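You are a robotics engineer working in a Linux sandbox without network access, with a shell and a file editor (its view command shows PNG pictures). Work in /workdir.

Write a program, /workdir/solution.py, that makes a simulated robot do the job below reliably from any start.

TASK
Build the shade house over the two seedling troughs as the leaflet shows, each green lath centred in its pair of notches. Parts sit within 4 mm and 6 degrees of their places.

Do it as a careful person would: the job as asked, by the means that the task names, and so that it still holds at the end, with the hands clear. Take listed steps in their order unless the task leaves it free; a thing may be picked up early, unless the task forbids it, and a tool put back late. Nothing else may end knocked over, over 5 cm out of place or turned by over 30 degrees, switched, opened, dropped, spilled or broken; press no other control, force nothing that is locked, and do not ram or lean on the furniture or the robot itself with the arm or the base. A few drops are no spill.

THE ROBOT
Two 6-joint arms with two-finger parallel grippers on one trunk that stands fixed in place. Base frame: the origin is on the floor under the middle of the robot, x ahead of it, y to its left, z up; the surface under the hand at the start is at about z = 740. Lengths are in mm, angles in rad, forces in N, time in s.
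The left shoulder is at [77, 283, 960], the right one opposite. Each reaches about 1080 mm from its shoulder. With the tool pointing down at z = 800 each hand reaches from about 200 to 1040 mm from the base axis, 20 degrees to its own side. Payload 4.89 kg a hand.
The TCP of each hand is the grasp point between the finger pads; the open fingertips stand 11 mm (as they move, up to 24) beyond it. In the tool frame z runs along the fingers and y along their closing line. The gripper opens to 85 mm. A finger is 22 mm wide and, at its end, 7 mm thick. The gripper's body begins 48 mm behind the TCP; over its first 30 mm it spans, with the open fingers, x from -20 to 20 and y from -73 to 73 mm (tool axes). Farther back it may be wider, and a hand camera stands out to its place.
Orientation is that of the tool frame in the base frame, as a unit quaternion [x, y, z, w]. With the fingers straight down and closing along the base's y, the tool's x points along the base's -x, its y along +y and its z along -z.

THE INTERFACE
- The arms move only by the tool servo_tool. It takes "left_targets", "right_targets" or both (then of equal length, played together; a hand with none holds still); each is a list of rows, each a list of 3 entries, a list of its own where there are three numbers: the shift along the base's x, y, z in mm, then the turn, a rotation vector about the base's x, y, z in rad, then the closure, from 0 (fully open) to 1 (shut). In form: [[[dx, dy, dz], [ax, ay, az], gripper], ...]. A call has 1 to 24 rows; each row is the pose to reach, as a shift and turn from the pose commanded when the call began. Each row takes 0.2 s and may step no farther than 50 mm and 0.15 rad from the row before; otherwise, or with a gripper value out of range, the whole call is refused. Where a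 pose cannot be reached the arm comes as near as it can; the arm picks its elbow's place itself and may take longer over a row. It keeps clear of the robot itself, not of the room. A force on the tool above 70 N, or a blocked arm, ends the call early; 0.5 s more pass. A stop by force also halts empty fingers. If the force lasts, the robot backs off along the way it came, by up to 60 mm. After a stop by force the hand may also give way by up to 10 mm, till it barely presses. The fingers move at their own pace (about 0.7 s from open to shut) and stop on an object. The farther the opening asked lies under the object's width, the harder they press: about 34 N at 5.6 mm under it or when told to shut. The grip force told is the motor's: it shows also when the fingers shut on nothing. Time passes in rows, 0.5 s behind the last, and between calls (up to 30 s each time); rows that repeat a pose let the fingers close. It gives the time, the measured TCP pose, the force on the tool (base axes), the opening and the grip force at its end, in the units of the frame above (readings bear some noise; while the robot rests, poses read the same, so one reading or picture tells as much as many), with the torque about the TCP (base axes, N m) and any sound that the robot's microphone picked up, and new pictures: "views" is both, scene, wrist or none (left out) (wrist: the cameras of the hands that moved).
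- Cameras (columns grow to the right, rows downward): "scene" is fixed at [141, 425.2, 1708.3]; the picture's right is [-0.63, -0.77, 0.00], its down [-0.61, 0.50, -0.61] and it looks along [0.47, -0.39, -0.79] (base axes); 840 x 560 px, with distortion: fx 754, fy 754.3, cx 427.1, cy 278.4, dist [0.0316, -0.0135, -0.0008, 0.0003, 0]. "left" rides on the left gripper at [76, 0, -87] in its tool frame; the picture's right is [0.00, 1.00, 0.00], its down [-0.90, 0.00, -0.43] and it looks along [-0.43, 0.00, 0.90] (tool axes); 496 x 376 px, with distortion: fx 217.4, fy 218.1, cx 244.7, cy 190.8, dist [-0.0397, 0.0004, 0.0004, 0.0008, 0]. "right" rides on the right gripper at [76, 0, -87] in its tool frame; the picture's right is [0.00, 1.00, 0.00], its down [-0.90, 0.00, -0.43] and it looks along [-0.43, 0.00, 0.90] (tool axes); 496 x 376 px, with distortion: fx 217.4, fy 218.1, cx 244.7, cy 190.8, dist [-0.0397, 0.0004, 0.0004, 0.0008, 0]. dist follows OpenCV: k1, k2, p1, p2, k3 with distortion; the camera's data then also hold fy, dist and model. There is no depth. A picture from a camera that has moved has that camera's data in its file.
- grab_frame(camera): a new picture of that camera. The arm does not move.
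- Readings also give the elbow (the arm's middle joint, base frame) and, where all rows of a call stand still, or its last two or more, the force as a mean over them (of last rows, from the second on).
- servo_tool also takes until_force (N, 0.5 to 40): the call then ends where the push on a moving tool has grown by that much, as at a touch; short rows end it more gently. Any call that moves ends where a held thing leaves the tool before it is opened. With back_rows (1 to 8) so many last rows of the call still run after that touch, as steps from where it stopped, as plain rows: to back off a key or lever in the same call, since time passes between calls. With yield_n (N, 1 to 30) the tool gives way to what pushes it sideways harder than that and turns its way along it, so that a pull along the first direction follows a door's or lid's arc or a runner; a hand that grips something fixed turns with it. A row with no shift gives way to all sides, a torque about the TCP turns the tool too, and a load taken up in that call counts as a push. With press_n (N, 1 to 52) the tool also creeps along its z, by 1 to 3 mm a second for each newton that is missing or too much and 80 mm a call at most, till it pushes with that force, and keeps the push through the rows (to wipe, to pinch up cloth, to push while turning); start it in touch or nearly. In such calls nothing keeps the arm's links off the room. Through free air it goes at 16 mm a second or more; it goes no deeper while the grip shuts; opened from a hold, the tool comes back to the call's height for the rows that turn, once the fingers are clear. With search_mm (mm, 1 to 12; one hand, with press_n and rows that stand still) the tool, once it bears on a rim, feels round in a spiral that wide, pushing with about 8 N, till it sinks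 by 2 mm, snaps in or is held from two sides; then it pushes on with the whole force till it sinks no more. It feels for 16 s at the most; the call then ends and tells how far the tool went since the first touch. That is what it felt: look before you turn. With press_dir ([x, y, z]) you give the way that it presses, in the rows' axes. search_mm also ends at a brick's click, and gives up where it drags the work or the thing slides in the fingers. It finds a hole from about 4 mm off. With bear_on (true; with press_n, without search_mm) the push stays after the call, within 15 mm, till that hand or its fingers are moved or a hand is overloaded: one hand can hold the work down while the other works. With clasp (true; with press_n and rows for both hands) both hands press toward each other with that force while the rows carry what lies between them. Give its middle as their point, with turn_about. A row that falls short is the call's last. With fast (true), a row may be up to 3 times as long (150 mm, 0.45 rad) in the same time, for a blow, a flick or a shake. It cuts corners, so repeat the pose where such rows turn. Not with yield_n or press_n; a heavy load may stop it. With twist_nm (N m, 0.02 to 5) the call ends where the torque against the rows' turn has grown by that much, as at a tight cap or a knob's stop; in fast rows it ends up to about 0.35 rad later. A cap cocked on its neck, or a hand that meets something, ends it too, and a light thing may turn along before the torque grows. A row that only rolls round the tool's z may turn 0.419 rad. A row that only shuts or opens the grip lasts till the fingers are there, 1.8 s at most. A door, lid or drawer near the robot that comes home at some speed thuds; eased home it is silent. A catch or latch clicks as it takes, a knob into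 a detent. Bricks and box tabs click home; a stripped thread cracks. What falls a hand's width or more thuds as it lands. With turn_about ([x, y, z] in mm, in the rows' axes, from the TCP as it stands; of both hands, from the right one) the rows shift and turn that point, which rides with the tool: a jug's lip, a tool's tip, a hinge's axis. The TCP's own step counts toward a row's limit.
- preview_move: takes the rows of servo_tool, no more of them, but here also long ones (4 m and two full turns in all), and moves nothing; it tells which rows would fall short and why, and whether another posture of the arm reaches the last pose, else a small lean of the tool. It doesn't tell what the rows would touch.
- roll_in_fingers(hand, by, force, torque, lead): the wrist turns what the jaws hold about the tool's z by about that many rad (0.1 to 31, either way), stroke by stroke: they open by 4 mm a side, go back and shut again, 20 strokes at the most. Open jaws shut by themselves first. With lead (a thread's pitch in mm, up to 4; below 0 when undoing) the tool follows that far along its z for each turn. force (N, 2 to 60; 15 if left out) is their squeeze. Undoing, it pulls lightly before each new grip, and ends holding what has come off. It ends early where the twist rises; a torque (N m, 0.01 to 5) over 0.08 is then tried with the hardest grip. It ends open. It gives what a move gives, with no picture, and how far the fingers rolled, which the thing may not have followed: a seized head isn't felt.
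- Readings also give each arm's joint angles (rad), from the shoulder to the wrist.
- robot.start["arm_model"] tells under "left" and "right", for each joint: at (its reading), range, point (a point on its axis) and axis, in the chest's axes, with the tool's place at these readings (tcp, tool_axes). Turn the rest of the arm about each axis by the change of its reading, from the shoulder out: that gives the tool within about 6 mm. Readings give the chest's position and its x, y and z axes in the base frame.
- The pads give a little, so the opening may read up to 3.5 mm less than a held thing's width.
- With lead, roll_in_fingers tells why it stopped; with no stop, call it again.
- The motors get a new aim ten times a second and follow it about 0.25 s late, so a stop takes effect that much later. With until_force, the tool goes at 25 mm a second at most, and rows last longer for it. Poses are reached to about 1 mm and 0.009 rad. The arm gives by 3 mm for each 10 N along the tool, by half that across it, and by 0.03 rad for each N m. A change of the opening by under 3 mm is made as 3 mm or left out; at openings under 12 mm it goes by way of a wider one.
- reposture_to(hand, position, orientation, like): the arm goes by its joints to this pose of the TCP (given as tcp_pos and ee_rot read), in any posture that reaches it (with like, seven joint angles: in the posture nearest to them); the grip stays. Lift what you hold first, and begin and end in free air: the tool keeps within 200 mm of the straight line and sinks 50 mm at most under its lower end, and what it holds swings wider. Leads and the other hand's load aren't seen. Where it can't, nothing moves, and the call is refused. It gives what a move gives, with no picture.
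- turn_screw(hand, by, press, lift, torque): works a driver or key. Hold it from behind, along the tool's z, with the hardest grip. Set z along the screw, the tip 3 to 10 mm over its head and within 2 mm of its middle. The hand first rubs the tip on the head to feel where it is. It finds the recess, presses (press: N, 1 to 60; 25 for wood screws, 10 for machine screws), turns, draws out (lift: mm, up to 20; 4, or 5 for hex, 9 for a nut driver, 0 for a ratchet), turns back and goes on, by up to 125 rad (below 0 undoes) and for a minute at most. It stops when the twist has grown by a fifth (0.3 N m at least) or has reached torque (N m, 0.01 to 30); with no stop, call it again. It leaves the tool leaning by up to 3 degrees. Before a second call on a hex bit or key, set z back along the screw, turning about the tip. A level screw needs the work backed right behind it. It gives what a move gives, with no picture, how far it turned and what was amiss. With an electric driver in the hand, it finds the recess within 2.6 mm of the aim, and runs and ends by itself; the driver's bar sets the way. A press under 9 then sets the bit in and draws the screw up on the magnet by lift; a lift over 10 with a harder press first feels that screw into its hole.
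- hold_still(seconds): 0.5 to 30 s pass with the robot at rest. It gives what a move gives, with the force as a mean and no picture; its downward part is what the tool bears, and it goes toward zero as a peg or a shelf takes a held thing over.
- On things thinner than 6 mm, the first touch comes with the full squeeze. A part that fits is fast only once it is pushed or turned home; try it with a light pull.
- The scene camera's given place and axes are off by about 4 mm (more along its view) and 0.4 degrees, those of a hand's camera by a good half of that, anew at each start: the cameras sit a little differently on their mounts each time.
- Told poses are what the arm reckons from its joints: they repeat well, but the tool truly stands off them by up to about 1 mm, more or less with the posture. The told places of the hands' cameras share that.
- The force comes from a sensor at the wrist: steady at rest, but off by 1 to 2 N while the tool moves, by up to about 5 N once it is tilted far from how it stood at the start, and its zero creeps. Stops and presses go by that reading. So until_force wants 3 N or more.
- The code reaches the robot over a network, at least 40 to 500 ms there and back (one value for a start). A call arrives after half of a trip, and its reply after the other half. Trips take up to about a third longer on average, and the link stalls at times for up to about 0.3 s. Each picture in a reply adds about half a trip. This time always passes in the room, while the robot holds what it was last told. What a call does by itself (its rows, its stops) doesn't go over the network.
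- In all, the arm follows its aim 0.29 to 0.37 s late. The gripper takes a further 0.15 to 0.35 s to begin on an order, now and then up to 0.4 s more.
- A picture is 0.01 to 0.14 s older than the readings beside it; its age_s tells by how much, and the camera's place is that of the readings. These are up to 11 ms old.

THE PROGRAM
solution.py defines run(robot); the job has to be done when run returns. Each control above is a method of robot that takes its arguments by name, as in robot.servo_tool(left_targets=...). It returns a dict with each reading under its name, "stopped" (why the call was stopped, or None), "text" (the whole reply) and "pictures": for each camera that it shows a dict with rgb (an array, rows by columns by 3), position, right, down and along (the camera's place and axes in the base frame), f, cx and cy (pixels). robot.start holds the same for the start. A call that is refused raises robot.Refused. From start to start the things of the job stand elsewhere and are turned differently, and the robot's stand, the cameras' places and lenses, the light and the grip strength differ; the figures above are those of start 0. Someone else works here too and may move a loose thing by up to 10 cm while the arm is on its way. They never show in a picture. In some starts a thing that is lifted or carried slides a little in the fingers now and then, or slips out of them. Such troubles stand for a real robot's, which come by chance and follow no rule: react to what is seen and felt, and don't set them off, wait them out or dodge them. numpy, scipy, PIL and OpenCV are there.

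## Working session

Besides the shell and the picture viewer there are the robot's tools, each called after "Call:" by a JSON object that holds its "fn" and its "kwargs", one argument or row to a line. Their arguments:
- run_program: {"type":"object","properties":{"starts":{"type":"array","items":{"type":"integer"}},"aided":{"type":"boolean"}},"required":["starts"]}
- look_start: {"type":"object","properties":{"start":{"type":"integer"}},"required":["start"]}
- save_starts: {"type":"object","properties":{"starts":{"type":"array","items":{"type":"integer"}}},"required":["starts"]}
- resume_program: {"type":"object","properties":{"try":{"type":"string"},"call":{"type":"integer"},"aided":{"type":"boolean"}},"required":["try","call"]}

Start 0 reads:
time: 0.0
left_tcp_pos: [604.3, 351.9, 1068.4]
left_ee_rot: [-0.001, 1.0, 0.0, 0.0]
left_wrist_force: [0.0, 0.0, 0.0]
left_moment: [0.0, 0.0, 0.0]
left_finger_gap: 85.3
left_gripper_force: 0.0
left_joint angles: [-0.122, 0.11, 0.0, 1.646, 1.756, 1.571, -0.122]
left_elbow: [107.1, 418.9, 1382.0]
right_tcp_pos: [650.2, -320.3, 1067.6]
right_ee_rot: [-0.001, 1.0, 0.0, 0.0]
right_wrist_force: [0.0, 0.0, 0.0]
right_moment: [0.0, 0.0, 0.0]
right_finger_gap: 85.3
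right_gripper_force: 0.0
right_joint angles: [-0.059, 0.229, 0.0, 1.506, 1.737, 1.571, -0.059]
right_elbow: [156.7, -419.0, 1374.1]
chest position: [0.0, 0.0, 960.1]
chest axes: [[1.0, 0.0004, 0.0], [-0.0004, 1.0, 0.0], [0.0, 0.0, 1.0]]
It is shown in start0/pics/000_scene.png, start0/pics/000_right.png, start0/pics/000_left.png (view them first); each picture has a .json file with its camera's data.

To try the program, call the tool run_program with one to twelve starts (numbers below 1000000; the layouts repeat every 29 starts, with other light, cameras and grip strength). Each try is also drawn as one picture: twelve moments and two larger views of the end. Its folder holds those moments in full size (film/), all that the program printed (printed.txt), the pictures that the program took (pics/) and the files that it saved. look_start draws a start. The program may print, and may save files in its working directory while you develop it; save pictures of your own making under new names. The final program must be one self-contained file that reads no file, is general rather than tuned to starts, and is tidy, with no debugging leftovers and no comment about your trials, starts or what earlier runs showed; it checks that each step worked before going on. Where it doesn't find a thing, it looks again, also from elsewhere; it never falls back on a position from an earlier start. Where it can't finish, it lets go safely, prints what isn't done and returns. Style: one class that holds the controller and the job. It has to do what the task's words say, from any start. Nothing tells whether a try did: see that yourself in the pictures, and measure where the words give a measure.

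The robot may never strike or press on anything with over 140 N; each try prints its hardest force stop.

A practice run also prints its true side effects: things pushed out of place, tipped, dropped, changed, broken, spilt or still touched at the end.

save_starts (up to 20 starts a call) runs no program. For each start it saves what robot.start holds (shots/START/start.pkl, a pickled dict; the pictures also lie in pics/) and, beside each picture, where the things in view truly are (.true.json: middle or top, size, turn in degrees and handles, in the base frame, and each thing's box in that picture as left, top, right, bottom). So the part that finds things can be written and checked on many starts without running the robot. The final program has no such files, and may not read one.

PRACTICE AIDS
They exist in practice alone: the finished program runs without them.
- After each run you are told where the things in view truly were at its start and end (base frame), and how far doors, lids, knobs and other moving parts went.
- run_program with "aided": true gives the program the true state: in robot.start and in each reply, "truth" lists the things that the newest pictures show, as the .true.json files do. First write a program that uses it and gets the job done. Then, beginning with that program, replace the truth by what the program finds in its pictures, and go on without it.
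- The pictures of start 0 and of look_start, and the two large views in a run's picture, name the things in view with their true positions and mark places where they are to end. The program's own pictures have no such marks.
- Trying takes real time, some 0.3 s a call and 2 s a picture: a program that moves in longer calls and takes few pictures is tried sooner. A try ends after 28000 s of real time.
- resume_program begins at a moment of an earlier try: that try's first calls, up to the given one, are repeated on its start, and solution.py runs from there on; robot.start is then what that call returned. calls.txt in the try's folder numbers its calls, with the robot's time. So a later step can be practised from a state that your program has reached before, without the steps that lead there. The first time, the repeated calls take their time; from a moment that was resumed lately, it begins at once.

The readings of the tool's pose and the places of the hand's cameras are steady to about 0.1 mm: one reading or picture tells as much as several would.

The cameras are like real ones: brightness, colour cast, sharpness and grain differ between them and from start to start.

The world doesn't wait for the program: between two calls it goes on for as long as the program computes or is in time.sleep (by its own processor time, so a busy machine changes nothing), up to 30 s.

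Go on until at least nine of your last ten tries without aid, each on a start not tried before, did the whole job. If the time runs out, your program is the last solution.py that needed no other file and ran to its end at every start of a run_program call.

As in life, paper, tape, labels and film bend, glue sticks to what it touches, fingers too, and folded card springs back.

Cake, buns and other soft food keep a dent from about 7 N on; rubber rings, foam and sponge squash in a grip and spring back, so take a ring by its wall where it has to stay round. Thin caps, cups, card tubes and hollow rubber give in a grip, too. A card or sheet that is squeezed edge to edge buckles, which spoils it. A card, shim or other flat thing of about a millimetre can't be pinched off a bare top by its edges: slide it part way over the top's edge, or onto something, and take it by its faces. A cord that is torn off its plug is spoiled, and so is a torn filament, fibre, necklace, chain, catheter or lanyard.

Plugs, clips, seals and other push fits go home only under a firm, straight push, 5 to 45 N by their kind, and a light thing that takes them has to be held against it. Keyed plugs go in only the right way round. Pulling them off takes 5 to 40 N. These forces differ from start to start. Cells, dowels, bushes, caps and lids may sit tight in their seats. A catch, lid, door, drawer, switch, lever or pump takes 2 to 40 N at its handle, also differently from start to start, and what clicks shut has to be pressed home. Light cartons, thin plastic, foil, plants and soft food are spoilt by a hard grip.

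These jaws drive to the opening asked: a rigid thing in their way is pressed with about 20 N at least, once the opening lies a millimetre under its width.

```bash
cd /workdir; ls -laR . | head -50; cat start0/pics/*.json; nproc; free -g; python3 -c "import numpy, scipy, cv2, PIL; print(numpy.__version__, scipy.__version__, cv2.__version__, PIL.__version__)"
```

```text
.:
total 16
drwxr-xr-x  4 agent agent 4096 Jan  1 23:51 .
drwxr-xr-x 22 root  root  4096 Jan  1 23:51 ..
drwxr-xr-x  2 agent agent 4096 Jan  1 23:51 pics
drwxr-xr-x  3 agent agent 4096 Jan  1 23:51 start0

./pics:
total 8
drwxr-xr-x 2 agent agent 4096 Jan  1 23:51 .
drwxr-xr-x 4 agent agent 4096 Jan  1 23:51 ..

./start0:
total 12
drwxr-xr-x 3 agent agent 4096 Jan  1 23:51 .
drwxr-xr-x 4 agent agent 4096 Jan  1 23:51 ..
drwxr-xr-x 2 agent agent 4096 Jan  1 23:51 pics

./start0/pics:
total 1208
drwxr-xr-x 2 agent agent   4096 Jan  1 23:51 .
drwxr-xr-x 3 agent agent   4096 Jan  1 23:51 ..
-rw-r--r-- 1 agent agent    270 Jan  1  1970 000_left.json
-rw-r--r-- 1 agent agent 299086 Jan  1  1970 000_left.png
-rw-r--r-- 1 agent agent    273 Jan  1  1970 000_right.json
-rw-r--r-- 1 agent agent 242084 Jan  1  1970 000_right.png
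-rw-r--r-- 1 agent agent    276 Jan  1  1970 000_scene.json
-rw-r--r-- 1 agent agent 667004 Jan  1  1970 000_scene.png
{"position": [529.0, 353.3, 1155.2], "right": [-0.0, 1.0, -0.0007], "down": [0.9025, 0.0004, 0.4308], "along": [0.4308, -0.0006, -0.9025], "f": 217.4, "cx": 244.7, "cy": 190.8, "fy": 218.1, "dist": [-0.0397, 0.0004, 0.0004, 0.0008, 0], "model": "radial", "age_s": 0.049}{"position": [574.1, -321.2, 1153.5], "right": [0.0002, 1.0, -0.0006], "down": [0.9023, 0.0002, 0.4311], "along": [0.4311, -0.0007, -0.9023], "f": 217.4, "cx": 244.7, "cy": 190.8, "fy": 218.1, "dist": [-0.0397, 0.0004, 0.0004, 0.0008, 0], "model": "radial", "age_s": 0.047}{"position": [141.0, 425.2, 1708.3], "right": [-0.6343, -0.7731, 0.0], "down": [-0.6103, 0.5007, -0.6138], "along": [0.4745, -0.3893, -0.7895], "f": 754.0, "cx": 427.1, "cy": 278.4, "fy": 754.3, "dist": [0.0316, -0.0135, -0.0008, 0.0003, 0], "model": "radial", "age_s": 0.051}2
               total        used        free      shared  buff/cache   available
Mem:               3           0           3           0           0           3
Swap:              0           0           0
2.3.5 1.16.1 4.12.0 12.3.0
```

View /workdir/start0/pics/000_scene.png

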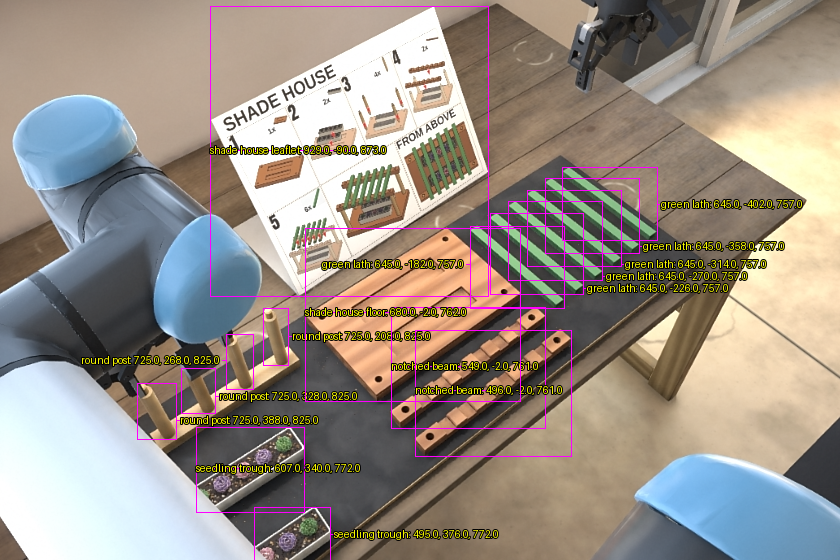

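View /workdir/start0/pics/000_right.png

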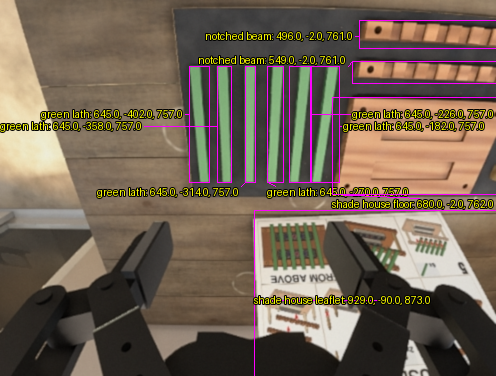

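View /workdir/start0/pics/000_left.png

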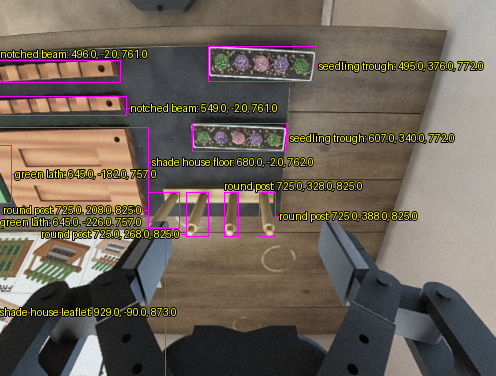

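Call:
{"fn": "save_starts", "kwargs": {
  "starts": [0,1,2,3,4,5,6,7,8,9,10,11,12,13,14,15,16,17,18,19]
}}

```text
shots/0: start.pkl, pics/000_scene.true.json, pics/000_right.true.json, pics/000_left.true.json
shots/1: start.pkl, pics/000_scene.true.json, pics/000_right.true.json, pics/000_left.true.json
shots/2: start.pkl, pics/000_scene.true.json, pics/000_right.true.json, pics/000_left.true.json
shots/3: start.pkl, pics/000_scene.true.json, pics/000_right.true.json, pics/000_left.true.json
shots/4: start.pkl, pics/000_scene.true.json, pics/000_right.true.json, pics/000_left.true.json
shots/5: start.pkl, pics/000_scene.true.json, pics/000_right.true.json, pics/000_left.true.json
shots/6: start.pkl, pics/000_scene.true.json, pics/000_right.true.json, pics/000_left.true.json
shots/7: start.pkl, pics/000_scene.true.json, pics/000_right.true.json, pics/000_left.true.json
shots/8: start.pkl, pics/000_scene.true.json, pics/000_right.true.json, pics/000_left.true.json
shots/9: start.pkl, pics/000_scene.true.json, pics/000_right.true.json, pics/000_left.true.json
shots/10: start.pkl, pics/000_scene.true.json, pics/000_right.true.json, pics/000_left.true.json
shots/11: start.pkl, pics/000_scene.true.json, pics/000_right.true.json, pics/000_left.true.json
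shots/12: start.pkl, pics/000_scene.true.json, pics/000_right.true.json, pics/000_left.true.json
shots/13: start.pkl, pics/000_scene.true.json, pics/000_right.true.json, pics/000_left.true.json
shots/14: start.pkl, pics/000_scene.true.json, pics/000_right.true.json, pics/000_left.true.json
shots/15: start.pkl, pics/000_scene.true.json, pics/000_right.true.json, pics/000_left.true.json
shots/16: start.pkl, pics/000_scene.true.json, pics/000_right.true.json, pics/000_left.true.json
shots/17: start.pkl, pics/000_scene.true.json, pics/000_right.true.json, pics/000_left.true.json
shots/18: start.pkl, pics/000_scene.true.json, pics/000_right.true.json, pics/000_left.true.json
shots/19: start.pkl, pics/000_scene.true.json, pics/000_right.true.json, pics/000_left.true.json
```

Call:
{"fn": "look_start", "kwargs": {
  "start": 1
}}

```text
time: 0.0
left_tcp_pos: [607.1, 202.1, 1076.5]
left_ee_rot: [0.0, 1.0, 0.0, 0.0]
left_wrist_force: [0.0, 0.0, 0.0]
left_moment: [0.0, 0.0, 0.0]
left_finger_gap: 85.1
left_gripper_force: 0.1
left_joint angles: [0.15, 0.202, 0.0, 1.515, 1.719, 1.571, 0.15]
left_elbow: [144.0, 400.0, 1376.0]
right_tcp_pos: [628.7, -307.7, 1096.6]
right_ee_rot: [0.0, 1.0, 0.0, 0.0]
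right_wrist_force: [0.0, 0.0, 0.0]
right_moment: [0.0, 0.0, 0.0]
right_finger_gap: 85.1
right_gripper_force: 0.0
right_joint angles: [-0.038, 0.175, 0.0, 1.499, 1.674, 1.571, -0.038]
right_elbow: [134.0, -416.0, 1379.0]
chest position: [0.0, -0.2, 959.9]
chest axes: [[1.0, 0.0004, 0.0], [-0.0004, 1.0, 0.0], [0.0, 0.0, 1.0]]
pictures: runs/002_start1/pics/000_scene.png, runs/002_start1/pics/000_right.png, runs/002_start1/pics/000_left.png
```

Call:
{"fn": "save_starts", "kwargs": {
  "starts": [20,21,22,23,24,25,26,27,28,29,30,31]
}}

```text
shots/20: start.pkl, pics/000_scene.true.json, pics/000_right.true.json, pics/000_left.true.json
shots/21: start.pkl, pics/000_scene.true.json, pics/000_right.true.json, pics/000_left.true.json
shots/22: start.pkl, pics/000_scene.true.json, pics/000_right.true.json, pics/000_left.true.json
shots/23: start.pkl, pics/000_scene.true.json, pics/000_right.true.json, pics/000_left.true.json
shots/24: start.pkl, pics/000_scene.true.json, pics/000_right.true.json, pics/000_left.true.json
shots/25: start.pkl, pics/000_scene.true.json, pics/000_right.true.json, pics/000_left.true.json
shots/26: start.pkl, pics/000_scene.true.json, pics/000_right.true.json, pics/000_left.true.json
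shots/27: start.pkl, pics/000_scene.true.json, pics/000_right.true.json, pics/000_left.true.json
shots/28: start.pkl, pics/000_scene.true.json, pics/000_right.true.json, pics/000_left.true.json
shots/29: start.pkl, pics/000_scene.true.json, pics/000_right.true.json, pics/000_left.true.json
shots/30: start.pkl, pics/000_scene.true.json, pics/000_right.true.json, pics/000_left.true.json
shots/31: start.pkl, pics/000_scene.true.json, pics/000_right.true.json, pics/000_left.true.json
```

```bash
cd /workdir; ls shots/0 shots/0/pics; cat shots/0/pics/000_scene.true.json; echo; python3 -c "
import pickle
s=pickle.load(open('shots/0/start.pkl','rb'))
for k,v in s.items():
    if k=='pictures':
        for c,p in v.items(): print(c,{a:(b if a!='rgb' else b.shape) for a,b in p.items()})
    else: print(k,':',v)
"
```

```text
shots/0:
pics
start.pkl

shots/0/pics:
000_left.json
000_left.png
000_left.true.json
000_right.json
000_right.png
000_right.true.json
000_scene.json
000_scene.png
000_scene.true.json
{"time_s": 0.0, "things": [{"name": "seedling trough", "centre": [495.0, 376.0, 772.0], "size": [160.0, 40.0, 40.0], "yaw": 87.0, "tilt": 0, "foot_top_z": [752.0, 792.0], "box": [254, 507, 330, 565]}, {"name": "seedling trough", "centre": [607.0, 340.0, 772.0], "size": [160.0, 40.0, 40.0], "yaw": 87.0, "tilt": 0, "foot_top_z": [752.0, 792.0], "box": [196, 427, 304, 512]}, {"name": "round post", "centre": [725.0, 388.0, 825.0], "size": [18.0, 18.0, 138.0], "yaw": -90.0, "tilt": 0, "foot_top_z": [756.0, 894.0], "box": [137, 383, 176, 439]}, {"name": "round post", "centre": [725.0, 328.0, 825.0], "size": [18.0, 18.0, 138.0], "yaw": -90.0, "tilt": 0, "foot_top_z": [756.0, 894.0], "box": [181, 368, 215, 413]}, {"name": "round post", "centre": [725.0, 268.0, 825.0], "size": [18.0, 18.0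, 138.0], "yaw": -90.0, "tilt": 0, "foot_top_z": [756.0, 894.0], "box": [226, 334, 253, 389]}, {"name": "round post", "centre": [725.0, 208.0, 825.0], "size": [18.0, 18.0, 138.0], "yaw": -90.0, "tilt": 0, "foot_top_z": [756.0, 894.0], "box": [263, 308, 288, 365]}, {"name": "notched beam", "centre": [549.0, -2.0, 761.0], "size": [280.0, 22.0, 18.0], "yaw": -90.0, "tilt": 0, "foot_top_z": [752.0, 770.0], "box": [391, 307, 545, 428]}, {"name": "notched beam", "centre": [496.0, -2.0, 761.0], "size": [280.0, 22.0, 18.0], "yaw": -90.0, "tilt": 0, "foot_top_z": [752.0, 770.0], "box": [415, 330, 571, 456]}, {"name": "green lath", "centre": [645.0, -182.0, 757.0], "size": [16.0, 200.0, 11.0], "yaw": -90.0, "tilt": 0, "foot_top_z": [752.0, 763.0], "box": [470, 226, 564, 308]}, {"name": "green lath", "centre": [645.0, -226.0, 757.0], "size": [16.0, 200.0, 11.0], "yaw": -90.0, "tilt": 0, "foot_top_z": [752.0, 763.0], "box": [490, 213, 583, 294]}, {"name": "green lath", "centre": [645.0, -270.0, 757.0], "size": [16.0, 200.0, 11.0], "yaw": -90.0, "tilt": 0, "foot_top_z": [752.0, 763.0], "box": [508, 201, 602, 280]}, {"name": "green lath", "centre": [645.0, -314.0, 757.0], "size": [16.0, 200.0, 11.0], "yaw": -90.0, "tilt": 0, "foot_top_z": [752.0, 763.0], "box": [527, 190, 621, 266]}, {"name": "green lath", "centre": [645.0, -358.0, 757.0], "size": [16.0, 200.0, 11.0], "yaw": -90.0, "tilt": 0, "foot_top_z": [752.0, 763.0], "box": [545, 178, 639, 253]}, {"name": "green lath", "centre": [645.0, -402.0, 757.0], "size": [16.0, 200.0, 11.0], "yaw": -90.0, "tilt": 0, "foot_top_z": [752.0, 763.0], "box": [562, 167, 657, 240]}, {"name": "shade house leaflet", "centre": [929.0, -90.0, 873.0], "size": [420.0, 193.0, 265.0], "yaw": -88.0, "tilt": 0, "foot_top_z": [740.0, 1005.0], "box": [210, 6,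 488, 296]}, {"name": "shade house floor", "centre": [680.0, -2.0, 762.0], "size": [280.0, 176.0, 20.0], "yaw": -90.0, "tilt": 0, "foot_top_z": [752.0, 772.0], "box": [305, 228, 520, 401]}]}
stopped : None
text : time: 0.0
left_tcp_pos: [604.3, 351.9, 1068.4]
left_ee_rot: [-0.001, 1.0, 0.0, 0.0]
left_wrist_force: [0.0, 0.0, 0.0]
left_moment: [0.0, 0.0, 0.0]
left_finger_gap: 85.3
left_gripper_force: 0.0
left_joint angles: [-0.122, 0.11, 0.0, 1.646, 1.756, 1.571, -0.122]
left_elbow: [107.1, 418.9, 1382.0]
right_tcp_pos: [650.2, -320.3, 1067.6]
right_ee_rot: [-0.001, 1.0, 0.0, 0.0]
right_wrist_force: [0.0, 0.0, 0.0]
right_moment: [0.0, 0.0, 0.0]
right_finger_gap: 85.3
right_gripper_force: 0.0
right_joint angles: [-0.059, 0.229, 0.0, 1.506, 1.737, 1.571, -0.059]
right_elbow: [156.7, -419.0, 1374.1]
chest position: [0.0, 0.0, 960.1]
chest axes: [[1.0, 0.0004, 0.0], [-0.0004, 1.0, 0.0], [0.0, 0.0, 1.0]]
time : 0.0
left_tcp_pos : [604.3, 351.9, 1068.4]
left_ee_rot : [-0.001, 1.0, 0.0, 0.0]
left_wrist_force : [0.0, 0.0, 0.0]
left_moment : [0.0, 0.0, 0.0]
left_finger_gap : 85.3
left_gripper_force : 0.0
left_joint angles : [-0.122, 0.11, 0.0, 1.646, 1.756, 1.571, -0.122]
left_elbow : [107.1, 418.9, 1382.0]
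right_tcp_pos : [650.2, -320.3, 1067.6]
right_ee_rot : [-0.001, 1.0, 0.0, 0.0]
right_wrist_force : [0.0, 0.0, 0.0]
right_moment : [0.0, 0.0, 0.0]
right_finger_gap : 85.3
right_gripper_force : 0.0
right_joint angles : [-0.059, 0.229, 0.0, 1.506, 1.737, 1.571, -0.059]
right_elbow : [156.7, -419.0, 1374.1]
chest position : [0.0, 0.0, 960.1]
chest axes : [[1.0, 0.0004, 0.0], [-0.0004, 1.0, 0.0], [0.0, 0.0, 1.0]]
scene {'position': array([ 141. ,  425.2, 1708.3]), 'right': array([-0.6343, -0.7731,  0.    ]), 'down': array([-0.6103,  0.5007, -0.6138]), 'along': array([ 0.4745, -0.3893, -0.7895]), 'f': 754.0, 'cx': 427.1, 'cy': 278.4, 'fy': 754.3, 'dist': array([ 0.0316, -0.0135, -0.0008,  0.0003,  0.    ]), 'model': 'radial', 'age_s': 0.051, 'rgb': (560, 840, 3)}
right {'position': array([ 574.1, -321.2, 1153.5]), 'right': array([ 2.e-04,  1.e+00, -6.e-04]), 'down': array([9.023e-01, 2.000e-04, 4.311e-01]), 'along': array([ 4.311e-01, -7.000e-04, -9.023e-01]), 'f': 217.4, 'cx': 244.7, 'cy': 190.8, 'fy': 218.1, 'dist': array([-0.0397,  0.0004,  0.0004,  0.0008,  0.    ]), 'model': 'radial', 'age_s': 0.047, 'rgb': (376, 496, 3)}
left {'position': array([ 529. ,  353.3, 1155.2]), 'right': array([-0.e+00,  1.e+00, -7.e-04]), 'down': array([9.025e-01, 4.000e-04, 4.308e-01]), 'along': array([ 4.308e-01, -6.000e-04, -9.025e-01]), 'f': 217.4, 'cx': 244.7, 'cy': 190.8, 'fy': 218.1, 'dist': array([-0.0397,  0.0004,  0.0004,  0.0008,  0.    ]), 'model': 'radial', 'age_s': 0.049, 'rgb': (376, 496, 3)}
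arm_model : {'left': {'at': [-0.122, 0.11013, 0.0, 1.6455, 1.7558, 1.5701, -0.12147], 'range': [[-2.96706, 2.96706], [-1.65806, 1.95477], [0.0, 0.0], [0.03491, 2.86234], [-1.15192, 4.76475], [-2.96706, 2.96706], [-3.05433, 3.05433]], 'point': [[60.0, 420.0, 0.0], [76.8, 283.0, 0.0], [76.8, 283.0, 0.0], [107.2, 418.7, 422.4], [489.7, 465.7, 350.3], [505.2, 339.6, 350.3], [604.4, 351.7, 250.4]], 'axis': [[0.0, 0.0, -1.0], [-0.1218, 0.9926, 0.0], [0.0, 0.0, 0.0], [-0.1218, 0.9926, 0.0], [0.1218, -0.9926, 0.0], [0.9926, 0.1218, 0.0001], [-0.0002, 0.0006, 1.0]], 'slides': [False, False, False, False, False, False, False], 'tcp': [604.5, 351.6, 108.3], 'tool_axes': [[-1.0, -0.0006, -0.0002], [-0.0006, 1.0, -0.0006], [0.0002, -0.0006, -1.0]]}, 'right': {'at': [-0.05882, 0.22846, 0.0, 1.50692, 1.7359, 1.5708, -0.05934], 'range': [[-2.96706, 2.96706], [-1.65806, 1.95477], [0.0, 0.0], [0.03491, 2.86234], [-1.15192, 4.76475], [-2.96706, 2.96706], [-3.05433, 3.05433]], 'point': [[60.0, -420.0, 0.0], [68.1, -282.2, 0.0], [68.1, -282.2, 0.0], [156.5, -418.7, 414.0], [542.5, -441.4, 349.7], [550.0, -314.6, 349.7], [649.8, -320.5, 249.8]], 'axis': [[0.0, 0.0, 1.0], [0.0588, 0.9983, 0.0], [0.0, 0.0, 0.0], [0.0588, 0.9983, 0.0], [-0.0588, -0.9983, 0.0], [-0.9983, 0.0588, -0.0004], [0.0004, 0.0, -1.0]], 'slides': [False, False, False, False, False, False, False], 'tcp': [649.9, -320.5, 107.7], 'tool_axes': [[-1.0, -0.0005, -0.0004], [-0.0005, 1.0, 0.0], [0.0004, 0.0, -1.0]]}}
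```

```bash
cd /workdir; python3 -c "
import json,pickle
for s in range(32):
    T={}
    for c in ['scene','left','right']:
        for t in json.load(open(f'shots/{s}/pics/000_{c}.true.json'))['things']:
            T[(t['name'],tuple(t['centre']))]=t
    st=pickle.load(open(f'shots/{s}/start.pkl','rb'))
    print('==',s,st['left_tcp_pos'],st['right_tcp_pos'],st['pictures']['scene']['position'],st['chest position'])
    by={}
    for (n,c),t in sorted(T.items()):
        by.setdefault((n,tuple(t['size'])),[]).append((*[int(x) for x in c],int(t['yaw'])))
    for k,v in by.items(): print('   ',k,v)
"
```

```text
== 0 [604.3, 351.9, 1068.4] [650.2, -320.3, 1067.6] [ 141.   425.2 1708.3] [0.0, 0.0, 960.1]
    ('green lath', (16.0, 200.0, 11.0)) [(645, -402, 757, -90), (645, -358, 757, -90), (645, -314, 757, -90), (645, -270, 757, -90), (645, -226, 757, -90), (645, -182, 757, -90)]
    ('notched beam', (280.0, 22.0, 18.0)) [(496, -2, 761, -90), (549, -2, 761, -90)]
    ('round post', (18.0, 18.0, 138.0)) [(725, 208, 825, -90), (725, 268, 825, -90), (725, 328, 825, -90), (725, 388, 825, -90)]
    ('seedling trough', (160.0, 40.0, 40.0)) [(495, 376, 772, 87), (607, 340, 772, 87)]
    ('shade house floor', (280.0, 176.0, 20.0)) [(680, -2, 762, -90)]
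    ('shade house leaflet', (420.0, 193.0, 265.0)) [(929, -90, 873, -88)]
== 1 [607.1, 202.1, 1076.5] [628.7, -307.7, 1096.6] [  49.5  289.2 1647.1] [0.0, -0.2, 959.9]
    ('black potting board', (860.0, 320.0, 30.0)) [(625, -52, 755, -90)]
    ('green lath', (16.0, 200.0, 11.0)) [(511, -372, 757, -175), (645, -452, 757, -90), (645, -408, 757, -90), (645, -364, 757, -90), (645, -320, 757, -90), (645, -232, 757, -90)]
    ('notched beam', (280.0, 22.0, 18.0)) [(496, -52, 761, -90), (549, -52, 761, -90)]
    ('round post', (18.0, 18.0, 138.0)) [(725, 158, 825, -90), (725, 218, 825, -90), (725, 278, 825, -90), (725, 338, 825, -90)]
    ('seedling trough', (160.0, 40.0, 40.0)) [(558, 310, 772, -96), (644, 256, 772, 73)]
    ('shade house floor', (280.0, 176.0, 20.0)) [(680, -52, 762, -90)]
== 2 [569.7, 387.6, 1011.7] [614.4, -152.8, 1093.1] [ 240.  -929.7 1691.5] [-0.1, -0.0, 960.0]
    ('black potting board', (860.0, 320.0, 30.0)) [(625, 48, 755, -90)]
    ('green lath', (16.0, 200.0, 11.0)) [(645, -308, 757, -90), (645, -264, 757, -90), (645, -220, 757, -90), (645, -176, 757, -90), (645, -132, 757, -90), (656, -354, 757, -90)]
    ('notched beam', (280.0, 22.0, 18.0)) [(441, 87, 751, -93), (549, 48, 761, -90)]
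    ('round post', (18.0, 18.0, 138.0)) [(725, 258, 825, -90), (725, 318, 825, -90), (725, 378, 825, -90), (725, 438, 825, -90)]
    ('seedling trough', (160.0, 40.0, 40.0)) [(528, 448, 772, 40), (598, 305, 772, -14)]
    ('shade house floor', (280.0, 176.0, 20.0)) [(680, 48, 762, -90)]
== 3 [698.8, 290.8, 1028.8] [537.4, -159.6, 1094.4] [ -16.6 -113.5 2102.2] [-0.2, 0.1, 960.2]
    ('green lath', (16.0, 200.0, 11.0)) [(545, -402, 757, -90), (545, -358, 757, -90), (545, -314, 757, -90), (545, -270, 757, -90), (545, -226, 757, -90), (545, -182, 757, -90)]
    ('notched beam', (280.0, 22.0, 18.0)) [(396, -2, 761, -90), (449, -2, 761, -90)]
    ('round post', (18.0, 18.0, 138.0)) [(625, 208, 825, -90), (625, 268, 825, -90), (625, 328, 825, -90), (625, 388, 825, -90)]
    ('seedling trough', (160.0, 40.0, 40.0)) [(431, 314, 772, 76), (535, 298, 772, -90)]
    ('shade house floor', (280.0, 176.0, 20.0)) [(580, -2, 762, -90)]
    ('shade house leaflet', (420.0, 193.0, 265.0)) [(852, 41, 873, -94)]
== 4 [677.4, 404.7, 1044.7] [528.7, -186.3, 998.2] [  42.6 -713.1 1277. ] [-0.2, -0.0, 960.1]
    ('black potting board', (860.0, 320.0, 30.0)) [(525, 48, 755, -90)]
    ('green lath', (16.0, 200.0, 11.0)) [(545, -352, 757, -90), (545, -308, 757, -90), (545, -264, 757, -90), (545, -220, 757, -90), (545, -176, 757, -90), (545, -132, 757, -90)]
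    ('notched beam', (280.0, 22.0, 18.0)) [(396, 48, 761, -90), (449, 48, 761, -90)]
    ('round post', (18.0, 18.0, 138.0)) [(625, 258, 825, -90), (625, 318, 825, -90), (625, 378, 825, -90), (625, 438, 825, -90)]
    ('seedling trough', (160.0, 40.0, 40.0)) [(393, 325, 772, 60), (710, 365, 768, 116)]
    ('shade house floor', (280.0, 176.0, 20.0)) [(580, 48, 762, -90)]
== 5 [600.9, 260.6, 1028.4] [550.1, -108.9, 1019.2] [ 458.2 -192.3 1812.6] [0.1, 0.0, 959.9]
    ('black potting board', (860.0, 320.0, 30.0)) [(675, 48, 755, -90)]
    ('green lath', (16.0, 200.0, 11.0)) [(530, -210, 757, -166), (695, -308, 757, -90), (695, -264, 757, -90), (695, -220, 757, -90), (695, -176, 757, -90), (695, -132, 757, -90)]
    ('notched beam', (280.0, 22.0, 18.0)) [(546, 48, 761, -90), (599, 48, 761, -90)]
    ('round post', (18.0, 18.0, 138.0)) [(775, 258, 825, -90), (775, 318, 825, -90), (775, 378, 825, -90), (775, 438, 825, -90)]
    ('seedling trough', (160.0, 40.0, 40.0)) [(600, 455, 772, 109), (660, 335, 772, -2)]
    ('shade house floor', (280.0, 176.0, 20.0)) [(730, 48, 762, -90)]
== 6 [678.8, 347.7, 1049.6] [523.7, -198.2, 1057.0] [ 188.5 -924.1 2234. ] [0.0, 0.1, 960.1]
    ('black potting board', (860.0, 320.0, 30.0)) [(575, 48, 755, -90)]
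    ('green lath', (16.0, 200.0, 11.0)) [(595, -352, 757, -90), (595, -308, 757, -90), (595, -264, 757, -90), (595, -220, 757, -90), (595, -176, 757, -90), (595, -132, 757, -90)]
    ('notched beam', (280.0, 22.0, 18.0)) [(446, 48, 761, -90), (499, 48, 761, -90)]
    ('round post', (18.0, 18.0, 138.0)) [(675, 258, 825, -90), (675, 318, 825, -90), (675, 378, 825, -90), (675, 438, 825, -90)]
    ('seedling trough', (160.0, 40.0, 40.0)) [(481, 296, 772, 78), (585, 348, 772, -90)]
    ('shade house floor', (280.0, 176.0, 20.0)) [(630, 48, 762, -90)]
== 7 [554.5, 273.7, 1019.9] [569.5, -170.6, 1004.9] [ 653.8 -688.3 1489.5] [-0.1, -0.1, 959.9]
    ('black potting board', (860.0, 320.0, 30.0)) [(675, 48, 755, -90)]
    ('green lath', (16.0, 200.0, 11.0)) [(695, -352, 757, -90), (695, -308, 757, -90), (695, -264, 757, -90), (695, -220, 757, -90), (695, -176, 757, -90), (695, -132, 757, -90)]
    ('notched beam', (280.0, 22.0, 18.0)) [(529, 134, 761, 79), (599, 48, 761, -90)]
    ('round post', (18.0, 18.0, 138.0)) [(775, 258, 825, -90), (775, 318, 825, -90), (775, 378, 825, -90), (775, 438, 825, -90)]
    ('seedling trough', (160.0, 40.0, 40.0)) [(542, 397, 772, -100), (691, 316, 772, -102)]
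    ('shade house floor', (280.0, 176.0, 20.0)) [(730, 48, 762, -90)]
== 8 [608.3, 435.2, 1024.1] [554.8, -74.4, 1096.5] [ 248.4 -636.3 2022.8] [-0.0, -0.1, 959.8]
    ('black potting board', (860.0, 320.0, 30.0)) [(575, 98, 755, -90)]
    ('green lath', (16.0, 200.0, 11.0)) [(595, -258, 757, -90), (595, -170, 757, -90), (595, -126, 757, -90), (595, -82, 757, -90), (687, -338, 755, -100), (721, -180, 757, 178)]
    ('notched beam', (280.0, 22.0, 18.0)) [(446, 98, 761, -90), (499, 98, 761, -90)]
    ('round post', (18.0, 18.0, 138.0)) [(675, 308, 825, -90), (675, 368, 825, -90), (675, 428, 825, -90), (675, 488, 825, -90)]
    ('seedling trough', (160.0, 40.0, 40.0)) [(471, 496, 772, 60), (606, 472, 772, -92)]
    ('shade house floor', (280.0, 176.0, 20.0)) [(630, 98, 762, -90)]
== 9 [543.4, 268.5, 1060.6] [602.0, -131.1, 1097.2] [ 199.9  144.2 1836.5] [-0.1, 0.0, 959.9]
    ('black potting board', (860.0, 320.0, 30.0)) [(525, 48, 755, -90)]
    ('green lath', (16.0, 200.0, 11.0)) [(545, -352, 757, -90), (545, -308, 757, -90), (545, -264, 757, -90), (545, -220, 757, -90), (545, -176, 757, -90), (545, -132, 757, -90)]
    ('notched beam', (280.0, 22.0, 18.0)) [(367, -17, 761, 96), (449, 48, 761, -90)]
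    ('round post', (18.0, 18.0, 138.0)) [(625, 258, 825, -90), (625, 318, 825, -90), (625, 378, 825, -90), (625, 438, 825, -90)]
    ('seedling trough', (160.0, 40.0, 40.0)) [(426, 448, 772, 143), (559, 297, 772, 76)]
    ('shade house floor', (280.0, 176.0, 20.0)) [(580, 48, 762, -90)]
== 10 [650.3, 294.1, 1045.1] [578.6, -216.4, 1035.0] [ 105.9 -277.9 1704.9] [0.0, -0.1, 960.1]
    ('black potting board', (860.0, 320.0, 30.0)) [(625, 48, 755, -90)]
    ('green lath', (16.0, 200.0, 11.0)) [(589, -127, 757, 88), (645, -352, 757, -90), (645, -308, 757, -90), (645, -264, 757, -90), (645, -220, 757, -90), (645, -176, 757, -90)]
    ('notched beam', (280.0, 22.0, 18.0)) [(496, 48, 761, -90), (549, 48, 761, -90)]
    ('round post', (18.0, 18.0, 138.0)) [(725, 258, 825, -90), (725, 318, 825, -90), (725, 378, 825, -90), (725, 438, 825, -90)]
    ('seedling trough', (160.0, 40.0, 40.0)) [(523, 397, 772, -46), (635, 348, 772, -90)]
    ('shade house floor', (280.0, 176.0, 20.0)) [(680, 48, 762, -90)]
== 11 [657.2, 323.3, 1007.8] [607.3, -227.3, 1048.2] [ 554.   245.8 1816.7] [0.0, -0.1, 960.0]
    ('black potting board', (860.0, 320.0, 30.0)) [(725, -2, 755, -90)]
    ('green lath', (16.0, 200.0, 11.0)) [(745, -402, 757, -90), (745, -314, 757, -90), (745, -270, 757, -90), (745, -226, 757, -90), (745, -182, 757, -90), (772, -361, 757, -84)]
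    ('notched beam', (280.0, 22.0, 18.0)) [(604, 45, 761, 92), (649, -2, 761, -90)]
    ('round post', (18.0, 18.0, 138.0)) [(825, 208, 825, -90), (825, 268, 825, -90), (825, 328, 825, -90), (825, 388, 825, -90)]
    ('seedling trough', (160.0, 40.0, 40.0)) [(617, 321, 772, -124), (897, 326, 769, -74)]
    ('shade house floor', (280.0, 176.0, 20.0)) [(780, -2, 762, -90)]
== 12 [643.5, 428.5, 1093.4] [676.9, -180.3, 1025.7] [  241.  -1051.2  2147.1] [0.1, 0.0, 959.9]
    ('black potting board', (860.0, 320.0, 30.0)) [(675, 48, 755, -90)]
    ('green lath', (16.0, 200.0, 11.0)) [(651, -366, 757, 99), (695, -308, 757, -90), (695, -264, 757, -90), (695, -220, 757, -90), (695, -176, 757, -90), (695, -132, 757, -90)]
    ('notched beam', (280.0, 22.0, 18.0)) [(546, 48, 761, -90), (599, 48, 761, -90)]
    ('round post', (18.0, 18.0, 138.0)) [(775, 258, 825, -90), (775, 318, 825, -90), (775, 378, 825, -90), (775, 438, 825, -90)]
    ('seedling trough', (160.0, 40.0, 40.0)) [(602, 437, 772, -93), (693, 391, 772, -106)]
    ('shade house floor', (280.0, 176.0, 20.0)) [(730, 48, 762, -90)]
== 13 [653.5, 372.1, 1044.8] [618.6, -150.9, 1009.6] [ 131.8 -725.3 1253.5] [0.1, 0.0, 959.8]
    ('green lath', (16.0, 200.0, 11.0)) [(595, -352, 757, -90), (595, -308, 757, -90), (595, -264, 757, -90), (595, -176, 757, -90), (636, -214, 757, -93), (642, -140, 757, -93)]
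    ('notched beam', (280.0, 22.0, 18.0)) [(428, 64, 761, 89), (499, 48, 761, -90)]
    ('round post', (18.0, 18.0, 138.0)) [(675, 258, 825, -90), (675, 318, 825, -90), (675, 378, 825, -90), (675, 438, 825, -90)]
    ('seedling trough', (160.0, 40.0, 40.0)) [(524, 323, 772, 26), (733, 424, 772, -89)]
    ('shade house floor', (280.0, 176.0, 20.0)) [(630, 48, 762, -90)]
    ('shade house leaflet', (420.0, 193.0, 265.0)) [(883, -42, 873, -84)]
== 14 [662.9, 334.9, 1102.2] [696.5, -292.1, 995.5] [ 368.3  -11.4 1818.8] [-0.1, -0.1, 960.1]
    ('black potting board', (860.0, 320.0, 30.0)) [(725, 48, 755, -90)]
    ('green lath', (16.0, 200.0, 11.0)) [(608, -173, 757, 175), (707, -378, 757, -68), (745, -308, 757, -90), (745, -264, 757, -90), (745, -220, 757, -90), (745, -132, 757, -90)]
    ('notched beam', (280.0, 22.0, 18.0)) [(576, 252, 761, -82), (649, 48, 761, -90)]
    ('round post', (18.0, 18.0, 138.0)) [(825, 258, 825, -90), (825, 318, 825, -90), (825, 378, 825, -90), (825, 438, 825, -90)]
    ('seedling trough', (160.0, 40.0, 40.0)) [(650, 348, 772, -90), (738, 294, 772, -106)]
    ('shade house floor', (280.0, 176.0, 20.0)) [(780, 48, 762, -90)]
== 15 [524.2, 199.6, 1043.9] [694.6, -340.1, 1046.8] [-188.  -845.7 1609. ] [0.1, -0.0, 960.0]
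    ('black potting board', (860.0, 320.0, 30.0)) [(675, -52, 755, -90)]
    ('green lath', (16.0, 200.0, 11.0)) [(612, -223, 757, -88), (692, -480, 757, -107), (695, -408, 757, -90), (695, -364, 757, -90), (695, -320, 757, -90), (695, -276, 757, -90)]
    ('notched beam', (280.0, 22.0, 18.0)) [(546, -52, 761, -90), (599, -52, 761, -90)]
    ('round post', (18.0, 18.0, 138.0)) [(775, 158, 825, -90), (775, 218, 825, -90), (775, 278, 825, -90), (775, 338, 825, -90)]
    ('seedling trough', (160.0, 40.0, 40.0)) [(575, 221, 772, 56), (717, 224, 772, 81)]
    ('shade house floor', (280.0, 176.0, 20.0)) [(730, -52, 762, -90)]
== 16 [709.2, 281.5, 994.9] [692.5, -283.4, 1010.6] [ 314.3 -772.8 1423.7] [-0.1, 0.1, 960.0]
    ('black potting board', (860.0, 320.0, 30.0)) [(675, -52, 755, -90)]
    ('green lath', (16.0, 200.0, 11.0)) [(695, -452, 757, -90), (695, -408, 757, -90), (695, -364, 757, -90), (695, -320, 757, -90), (695, -276, 757, -90), (695, -232, 757, -90)]
    ('notched beam', (280.0, 22.0, 18.0)) [(546, -52, 761, -90), (599, -52, 761, -90)]
    ('round post', (18.0, 18.0, 138.0)) [(775, 158, 825, -90), (775, 218, 825, -90), (775, 278, 825, -90), (775, 338, 825, -90)]
    ('seedling trough', (160.0, 40.0, 40.0)) [(549, 333, 772, 66), (682, 271, 772, 98)]
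    ('shade house floor', (280.0, 176.0, 20.0)) [(730, -52, 762, -90)]
== 17 [548.8, 265.2, 1016.2] [667.6, -358.7, 1016.5] [ 262.6 -967.  1177.1] [-0.1, 0.1, 960.0]
    ('black potting board', (860.0, 320.0, 30.0)) [(575, -52, 755, -90)]
    ('green lath', (16.0, 200.0, 11.0)) [(595, -408, 757, -90), (595, -364, 757, -90), (595, -320, 757, -90), (595, -276, 757, -90), (595, -232, 757, -90), (697, -500, 748, 95)]
    ('notched beam', (280.0, 22.0, 18.0)) [(431, 9, 761, -81), (499, -52, 761, -90)]
    ('round post', (18.0, 18.0, 138.0)) [(675, 158, 825, -90), (675, 218, 825, -90), (675, 278, 825, -90), (675, 338, 825, -90)]
    ('seedling trough', (160.0, 40.0, 40.0)) [(502, 359, 772, -165), (723, 253, 772, 86)]
    ('shade house floor', (280.0, 176.0, 20.0)) [(630, -52, 762, -90)]
== 18 [585.1, 271.3, 1087.4] [691.4, -366.3, 998.8] [ 279.5  -44.9 1868.6] [0.1, -0.0, 960.1]
    ('black potting board', (860.0, 320.0, 30.0)) [(575, -52, 755, -90)]
    ('green lath', (16.0, 200.0, 11.0)) [(595, -452, 757, -90), (595, -408, 757, -90), (595, -364, 757, -90), (595, -320, 757, -90), (595, -276, 757, -90), (595, -232, 757, -90)]
    ('notched beam', (280.0, 22.0, 18.0)) [(436, -139, 761, -78), (499, -52, 761, -90)]
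    ('round post', (18.0, 18.0, 138.0)) [(675, 158, 825, -90), (675, 218, 825, -90), (675, 278, 825, -90), (675, 338, 825, -90)]
    ('seedling trough', (160.0, 40.0, 40.0)) [(516, 366, 772, 16), (584, 215, 772, -73)]
    ('shade house floor', (280.0, 176.0, 20.0)) [(630, -52, 762, -90)]
== 19 [629.6, 366.9, 1096.4] [587.5, -155.0, 1071.6] [ 358.2   21.4 1826.3] [-0.1, 0.1, 960.0]
    ('black potting board', (860.0, 320.0, 30.0)) [(675, 98, 755, -90)]
    ('green lath', (16.0, 200.0, 11.0)) [(663, -89, 757, 95), (695, -302, 757, -90), (695, -214, 757, -90), (695, -170, 757, -90), (695, -126, 757, -90), (720, -259, 757, 94)]
    ('notched beam', (280.0, 22.0, 18.0)) [(517, -66, 761, -95), (599, 98, 761, -90)]
    ('round post', (18.0, 18.0, 138.0)) [(775, 308, 825, -90), (775, 368, 825, -90), (775, 428, 825, -90), (775, 488, 825, -90)]
    ('seedling trough', (160.0, 40.0, 40.0)) [(570, 465, 772, 75), (685, 398, 772, -90)]
    ('shade house floor', (280.0, 176.0, 20.0)) [(730, 98, 762, -90)]
== 20 [635.4, 171.0, 1038.6] [524.7, -292.1, 1080.2] [ 160.1 -342.  1722.5] [-0.0, -0.2, 960.1]
    ('black potting board', (860.0, 320.0, 30.0)) [(625, -52, 755, -90)]
    ('green lath', (16.0, 200.0, 11.0)) [(614, -443, 757, -88), (645, -408, 757, -90), (645, -364, 757, -90), (645, -320, 757, -90), (645, -276, 757, -90), (645, -232, 757, -90)]
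    ('notched beam', (280.0, 22.0, 18.0)) [(496, -52, 761, -90), (549, -52, 761, -90)]
    ('round post', (18.0, 18.0, 138.0)) [(725, 158, 825, -90), (725, 218, 825, -90), (725, 278, 825, -90), (725, 338, 825, -90)]
    ('seedling trough', (160.0, 40.0, 40.0)) [(569, 306, 772, 165), (799, 216, 769, 75)]
    ('shade house floor', (280.0, 176.0, 20.0)) [(680, -52, 762, -90)]
== 21 [539.8, 312.1, 1011.0] [555.1, -79.6, 1020.8] [ 714.6 -481.  1695.9] [0.2, 0.0, 960.0]
    ('black potting board', (860.0, 320.0, 30.0)) [(675, 98, 755, -90)]
    ('green lath', (16.0, 200.0, 11.0)) [(527, -145, 757, 170), (593, -298, 757, 93), (695, -258, 757, -90), (695, -214, 757, -90), (695, -170, 757, -90), (695, -126, 757, -90)]
    ('notched beam', (280.0, 22.0, 18.0)) [(524, 412, 761, -94), (599, 98, 761, -90)]
    ('round post', (18.0, 18.0, 138.0)) [(775, 308, 825, -90), (775, 368, 825, -90), (775, 428, 825, -90), (775, 488, 825, -90)]
    ('seedling trough', (160.0, 40.0, 40.0)) [(606, 458, 772, -86), (695, 455, 772, 68)]
    ('shade house floor', (280.0, 176.0, 20.0)) [(730, 98, 762, -90)]
== 22 [647.6, 222.4, 1002.7] [701.3, -379.4, 1033.8] [ 238.1  386.3 1693.1] [-0.1, -0.0, 960.0]
    ('black potting board', (860.0, 320.0, 30.0)) [(575, -52, 755, -90)]
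    ('green lath', (16.0, 200.0, 11.0)) [(536, -229, 757, -83), (595, -408, 757, -90), (595, -364, 757, -90), (595, -320, 757, -90), (595, -276, 757, -90), (604, -481, 757, 108)]
    ('notched beam', (280.0, 22.0, 18.0)) [(446, -52, 761, -90), (499, -52, 761, -90)]
    ('round post', (18.0, 18.0, 138.0)) [(675, 158, 825, -90), (675, 218, 825, -90), (675, 278, 825, -90), (675, 338, 825, -90)]
    ('seedling trough', (160.0, 40.0, 40.0)) [(498, 271, 772, 95), (593, 231, 772, 66)]
    ('shade house floor', (280.0, 176.0, 20.0)) [(630, -52, 762, -90)]
== 23 [546.1, 237.0, 1050.6] [589.6, -292.8, 1063.5] [ 576.8  155.2 1883.1] [0.0, -0.0, 959.8]
    ('black potting board', (860.0, 320.0, 30.0)) [(725, -52, 755, -90)]
    ('green lath', (16.0, 200.0, 11.0)) [(695, -479, 757, 111), (745, -408, 757, -90), (745, -364, 757, -90), (745, -320, 757, -90), (745, -276, 757, -90), (745, -232, 757, -90)]
    ('notched beam', (280.0, 22.0, 18.0)) [(596, -52, 761, -90), (649, -52, 761, -90)]
    ('round post', (18.0, 18.0, 138.0)) [(825, 158, 825, -90), (825, 218, 825, -90), (825, 278, 825, -90), (825, 338, 825, -90)]
    ('seedling trough', (160.0, 40.0, 40.0)) [(607, 332, 772, -115), (735, 248, 772, -90)]
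    ('shade house floor', (280.0, 176.0, 20.0)) [(780, -52, 762, -90)]
== 24 [651.3, 320.2, 1028.7] [542.6, -140.6, 1022.2] [   68.9 -1003.7  1623.8] [0.1, -0.0, 959.8]
    ('black potting board', (860.0, 320.0, 30.0)) [(575, 48, 755, -90)]
    ('green lath', (16.0, 200.0, 11.0)) [(595, -308, 757, -90), (595, -264, 757, -90), (595, -220, 757, -90), (595, -176, 757, -90), (595, -132, 757, -90), (694, -364, 757, 101)]
    ('notched beam', (280.0, 22.0, 18.0)) [(434, 84, 761, -99), (499, 48, 761, -90)]
    ('round post', (18.0, 18.0, 138.0)) [(675, 258, 825, -90), (675, 318, 825, -90), (675, 378, 825, -90), (675, 438, 825, -90)]
    ('seedling trough', (160.0, 40.0, 40.0)) [(478, 411, 772, 1), (589, 291, 772, 61)]
    ('shade house floor', (280.0, 176.0, 20.0)) [(630, 48, 762, -90)]
== 25 [617.1, 327.8, 1033.3] [578.7, -265.9, 1068.6] [   4.6 -282.5 1656.4] [-0.0, 0.1, 960.0]
    ('black potting board', (860.0, 320.0, 30.0)) [(575, -2, 755, -90)]
    ('green lath', (16.0, 200.0, 11.0)) [(595, -402, 757, -90), (595, -358, 757, -90), (595, -314, 757, -90), (595, -270, 757, -90), (595, -226, 757, -90), (595, -182, 757, -90)]
    ('notched beam', (280.0, 22.0, 18.0)) [(446, -2, 761, -90), (499, -2, 761, -90)]
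    ('round post', (18.0, 18.0, 138.0)) [(675, 208, 825, -90), (675, 268, 825, -90), (675, 328, 825, -90), (675, 388, 825, -90)]
    ('seedling trough', (160.0, 40.0, 40.0)) [(504, 349, 772, 82), (601, 315, 772, -110)]
    ('shade house floor', (280.0, 176.0, 20.0)) [(630, -2, 762, -90)]
== 26 [627.4, 244.7, 1088.0] [668.6, -320.6, 1017.2] [ 481.8 -115.8 1841. ] [-0.1, 0.1, 959.9]
    ('black potting board', (860.0, 320.0, 30.0)) [(675, -2, 755, -90)]
    ('green lath', (16.0, 200.0, 11.0)) [(663, -428, 757, -87), (695, -358, 757, -90), (695, -314, 757, -90), (695, -270, 757, -90), (695, -226, 757, -90), (695, -182, 757, -90)]
    ('notched beam', (280.0, 22.0, 18.0)) [(530, 274, 761, 92), (599, -2, 761, -90)]
    ('round post', (18.0, 18.0, 138.0)) [(775, 208, 825, -90), (775, 268, 825, -90), (775, 328, 825, -90), (775, 388, 825, -90)]
    ('seedling trough', (160.0, 40.0, 40.0)) [(600, 298, 772, -90), (680, 342, 772, -78)]
    ('shade house floor', (280.0, 176.0, 20.0)) [(730, -2, 762, -90)]
== 27 [673.4, 214.6, 995.1] [537.5, -251.7, 1067.1] [ 551.8 -762.6 1464.1] [0.0, -0.0, 959.9]
    ('black potting board', (860.0, 320.0, 30.0)) [(625, -2, 755, -90)]
    ('green lath', (16.0, 200.0, 11.0)) [(645, -402, 757, -90), (645, -358, 757, -90), (645, -314, 757, -90), (645, -270, 757, -90), (645, -182, 757, -90), (672, -224, 757, -92)]
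    ('notched beam', (280.0, 22.0, 18.0)) [(503, -32, 761, -87), (549, -2, 761, -90)]
    ('round post', (18.0, 18.0, 138.0)) [(725, 208, 825, -90), (725, 268, 825, -90), (725, 328, 825, -90), (725, 388, 825, -90)]
    ('seedling trough', (160.0, 40.0, 40.0)) [(505, 274, 772, -86), (638, 372, 772, -103)]
    ('shade house floor', (280.0, 176.0, 20.0)) [(680, -2, 762, -90)]
== 28 [638.1, 293.6, 1068.8] [572.6, -178.4, 996.8] [ 161.1  265.9 1666.5] [-0.1, 0.1, 960.0]
    ('black potting board', (860.0, 320.0, 30.0)) [(625, -2, 755, -90)]
    ('green lath', (16.0, 200.0, 11.0)) [(645, -402, 757, -90), (645, -358, 757, -90), (645, -270, 757, -90), (645, -226, 757, -90), (645, -182, 757, -90), (742, -310, 757, 85)]
    ('notched beam', (280.0, 22.0, 18.0)) [(496, -2, 761, -90), (549, -2, 761, -90)]
    ('round post', (18.0, 18.0, 138.0)) [(725, 208, 825, -90), (725, 268, 825, -90), (725, 328, 825, -90), (725, 388, 825, -90)]
    ('seedling trough', (160.0, 40.0, 40.0)) [(532, 252, 772, -74), (635, 298, 772, -90)]
    ('shade house floor', (280.0, 176.0, 20.0)) [(680, -2, 762, -90)]
== 29 [663.3, 358.4, 1031.4] [663.0, -245.8, 1021.1] [ 167.7  -20.1 2188.4] [0.1, -0.1, 960.2]
    ('green lath', (16.0, 200.0, 11.0)) [(645, -402, 757, -90), (645, -358, 757, -90), (645, -314, 757, -90), (645, -270, 757, -90), (645, -226, 757, -90), (645, -182, 757, -90)]
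    ('notched beam', (280.0, 22.0, 18.0)) [(496, -2, 761, -90), (549, -2, 761, -90)]
    ('round post', (18.0, 18.0, 138.0)) [(725, 208, 825, -90), (725, 268, 825, -90), (725, 328, 825, -90), (725, 388, 825, -90)]
    ('seedling trough', (160.0, 40.0, 40.0)) [(495, 376, 772, 87), (607, 340, 772, 87)]
    ('shade house floor', (280.0, 176.0, 20.0)) [(680, -2, 762, -90)]
    ('shade house leaflet', (420.0, 193.0, 265.0)) [(929, -90, 873, -88)]
== 30 [307.7, 506.4, 1010.7] [667.7, -273.5, 1046.3] [   0.  -963.9 1687.4] [-0.0, 0.0, 960.0]
    ('black potting board', (860.0, 320.0, 30.0)) [(625, -52, 755, -90)]
    ('green lath', (16.0, 200.0, 11.0)) [(511, -372, 757, -175), (645, -452, 757, -90), (645, -408, 757, -90), (645, -364, 757, -90), (645, -320, 757, -90), (645, -232, 757, -90)]
    ('notched beam', (280.0, 22.0, 18.0)) [(496, -52, 761, -90), (549, -52, 761, -90)]
    ('round post', (18.0, 18.0, 138.0)) [(725, 158, 825, -90), (725, 218, 825, -90), (725, 278, 825, -90), (725, 338, 825, -90)]
    ('seedling trough', (160.0, 40.0, 40.0)) [(558, 310, 772, -96), (644, 256, 772, 73)]
    ('shade house floor', (280.0, 176.0, 20.0)) [(680, -52, 762, -90)]
== 31 [512.8, 226.1, 1102.4] [533.0, -173.6, 1072.1] [ 424.  -702.7 1461.5] [-0.0, -0.1, 960.1]
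    ('black potting board', (860.0, 320.0, 30.0)) [(625, 48, 755, -90)]
    ('green lath', (16.0, 200.0, 11.0)) [(645, -308, 757, -90), (645, -264, 757, -90), (645, -220, 757, -90), (645, -176, 757, -90), (645, -132, 757, -90), (656, -354, 757, -90)]
    ('notched beam', (280.0, 22.0, 18.0)) [(441, 87, 751, -93), (549, 48, 761, -90)]
    ('round post', (18.0, 18.0, 138.0)) [(725, 258, 825, -90), (725, 318, 825, -90), (725, 378, 825, -90), (725, 438, 825, -90)]
    ('seedling trough', (160.0, 40.0, 40.0)) [(528, 448, 772, 40), (598, 305, 772, -14)]
    ('shade house floor', (280.0, 176.0, 20.0)) [(680, 48, 762, -90)]
```

```bash
cd /workdir; mkdir -p v; python3 -c "
from PIL import Image
im=Image.open('shots/0/pics/000_scene.png').crop((200,0,500,300)).resize((1200,1200),Image.LANCZOS); im.save('v/leaf.png')
for g in range(3):
    W=Image.new('RGB',(630*3,420*4))
    for i in range(12):
        s=g*12+i
        if s>31: break
        W.paste(Image.open(f'shots/{s}/pics/000_scene.png').resize((630,420),Image.LANCZOS),((i%3)*630,(i//3)*420))
    W.save(f'v/all{g}.png')
"
```

```text
(no output)
```

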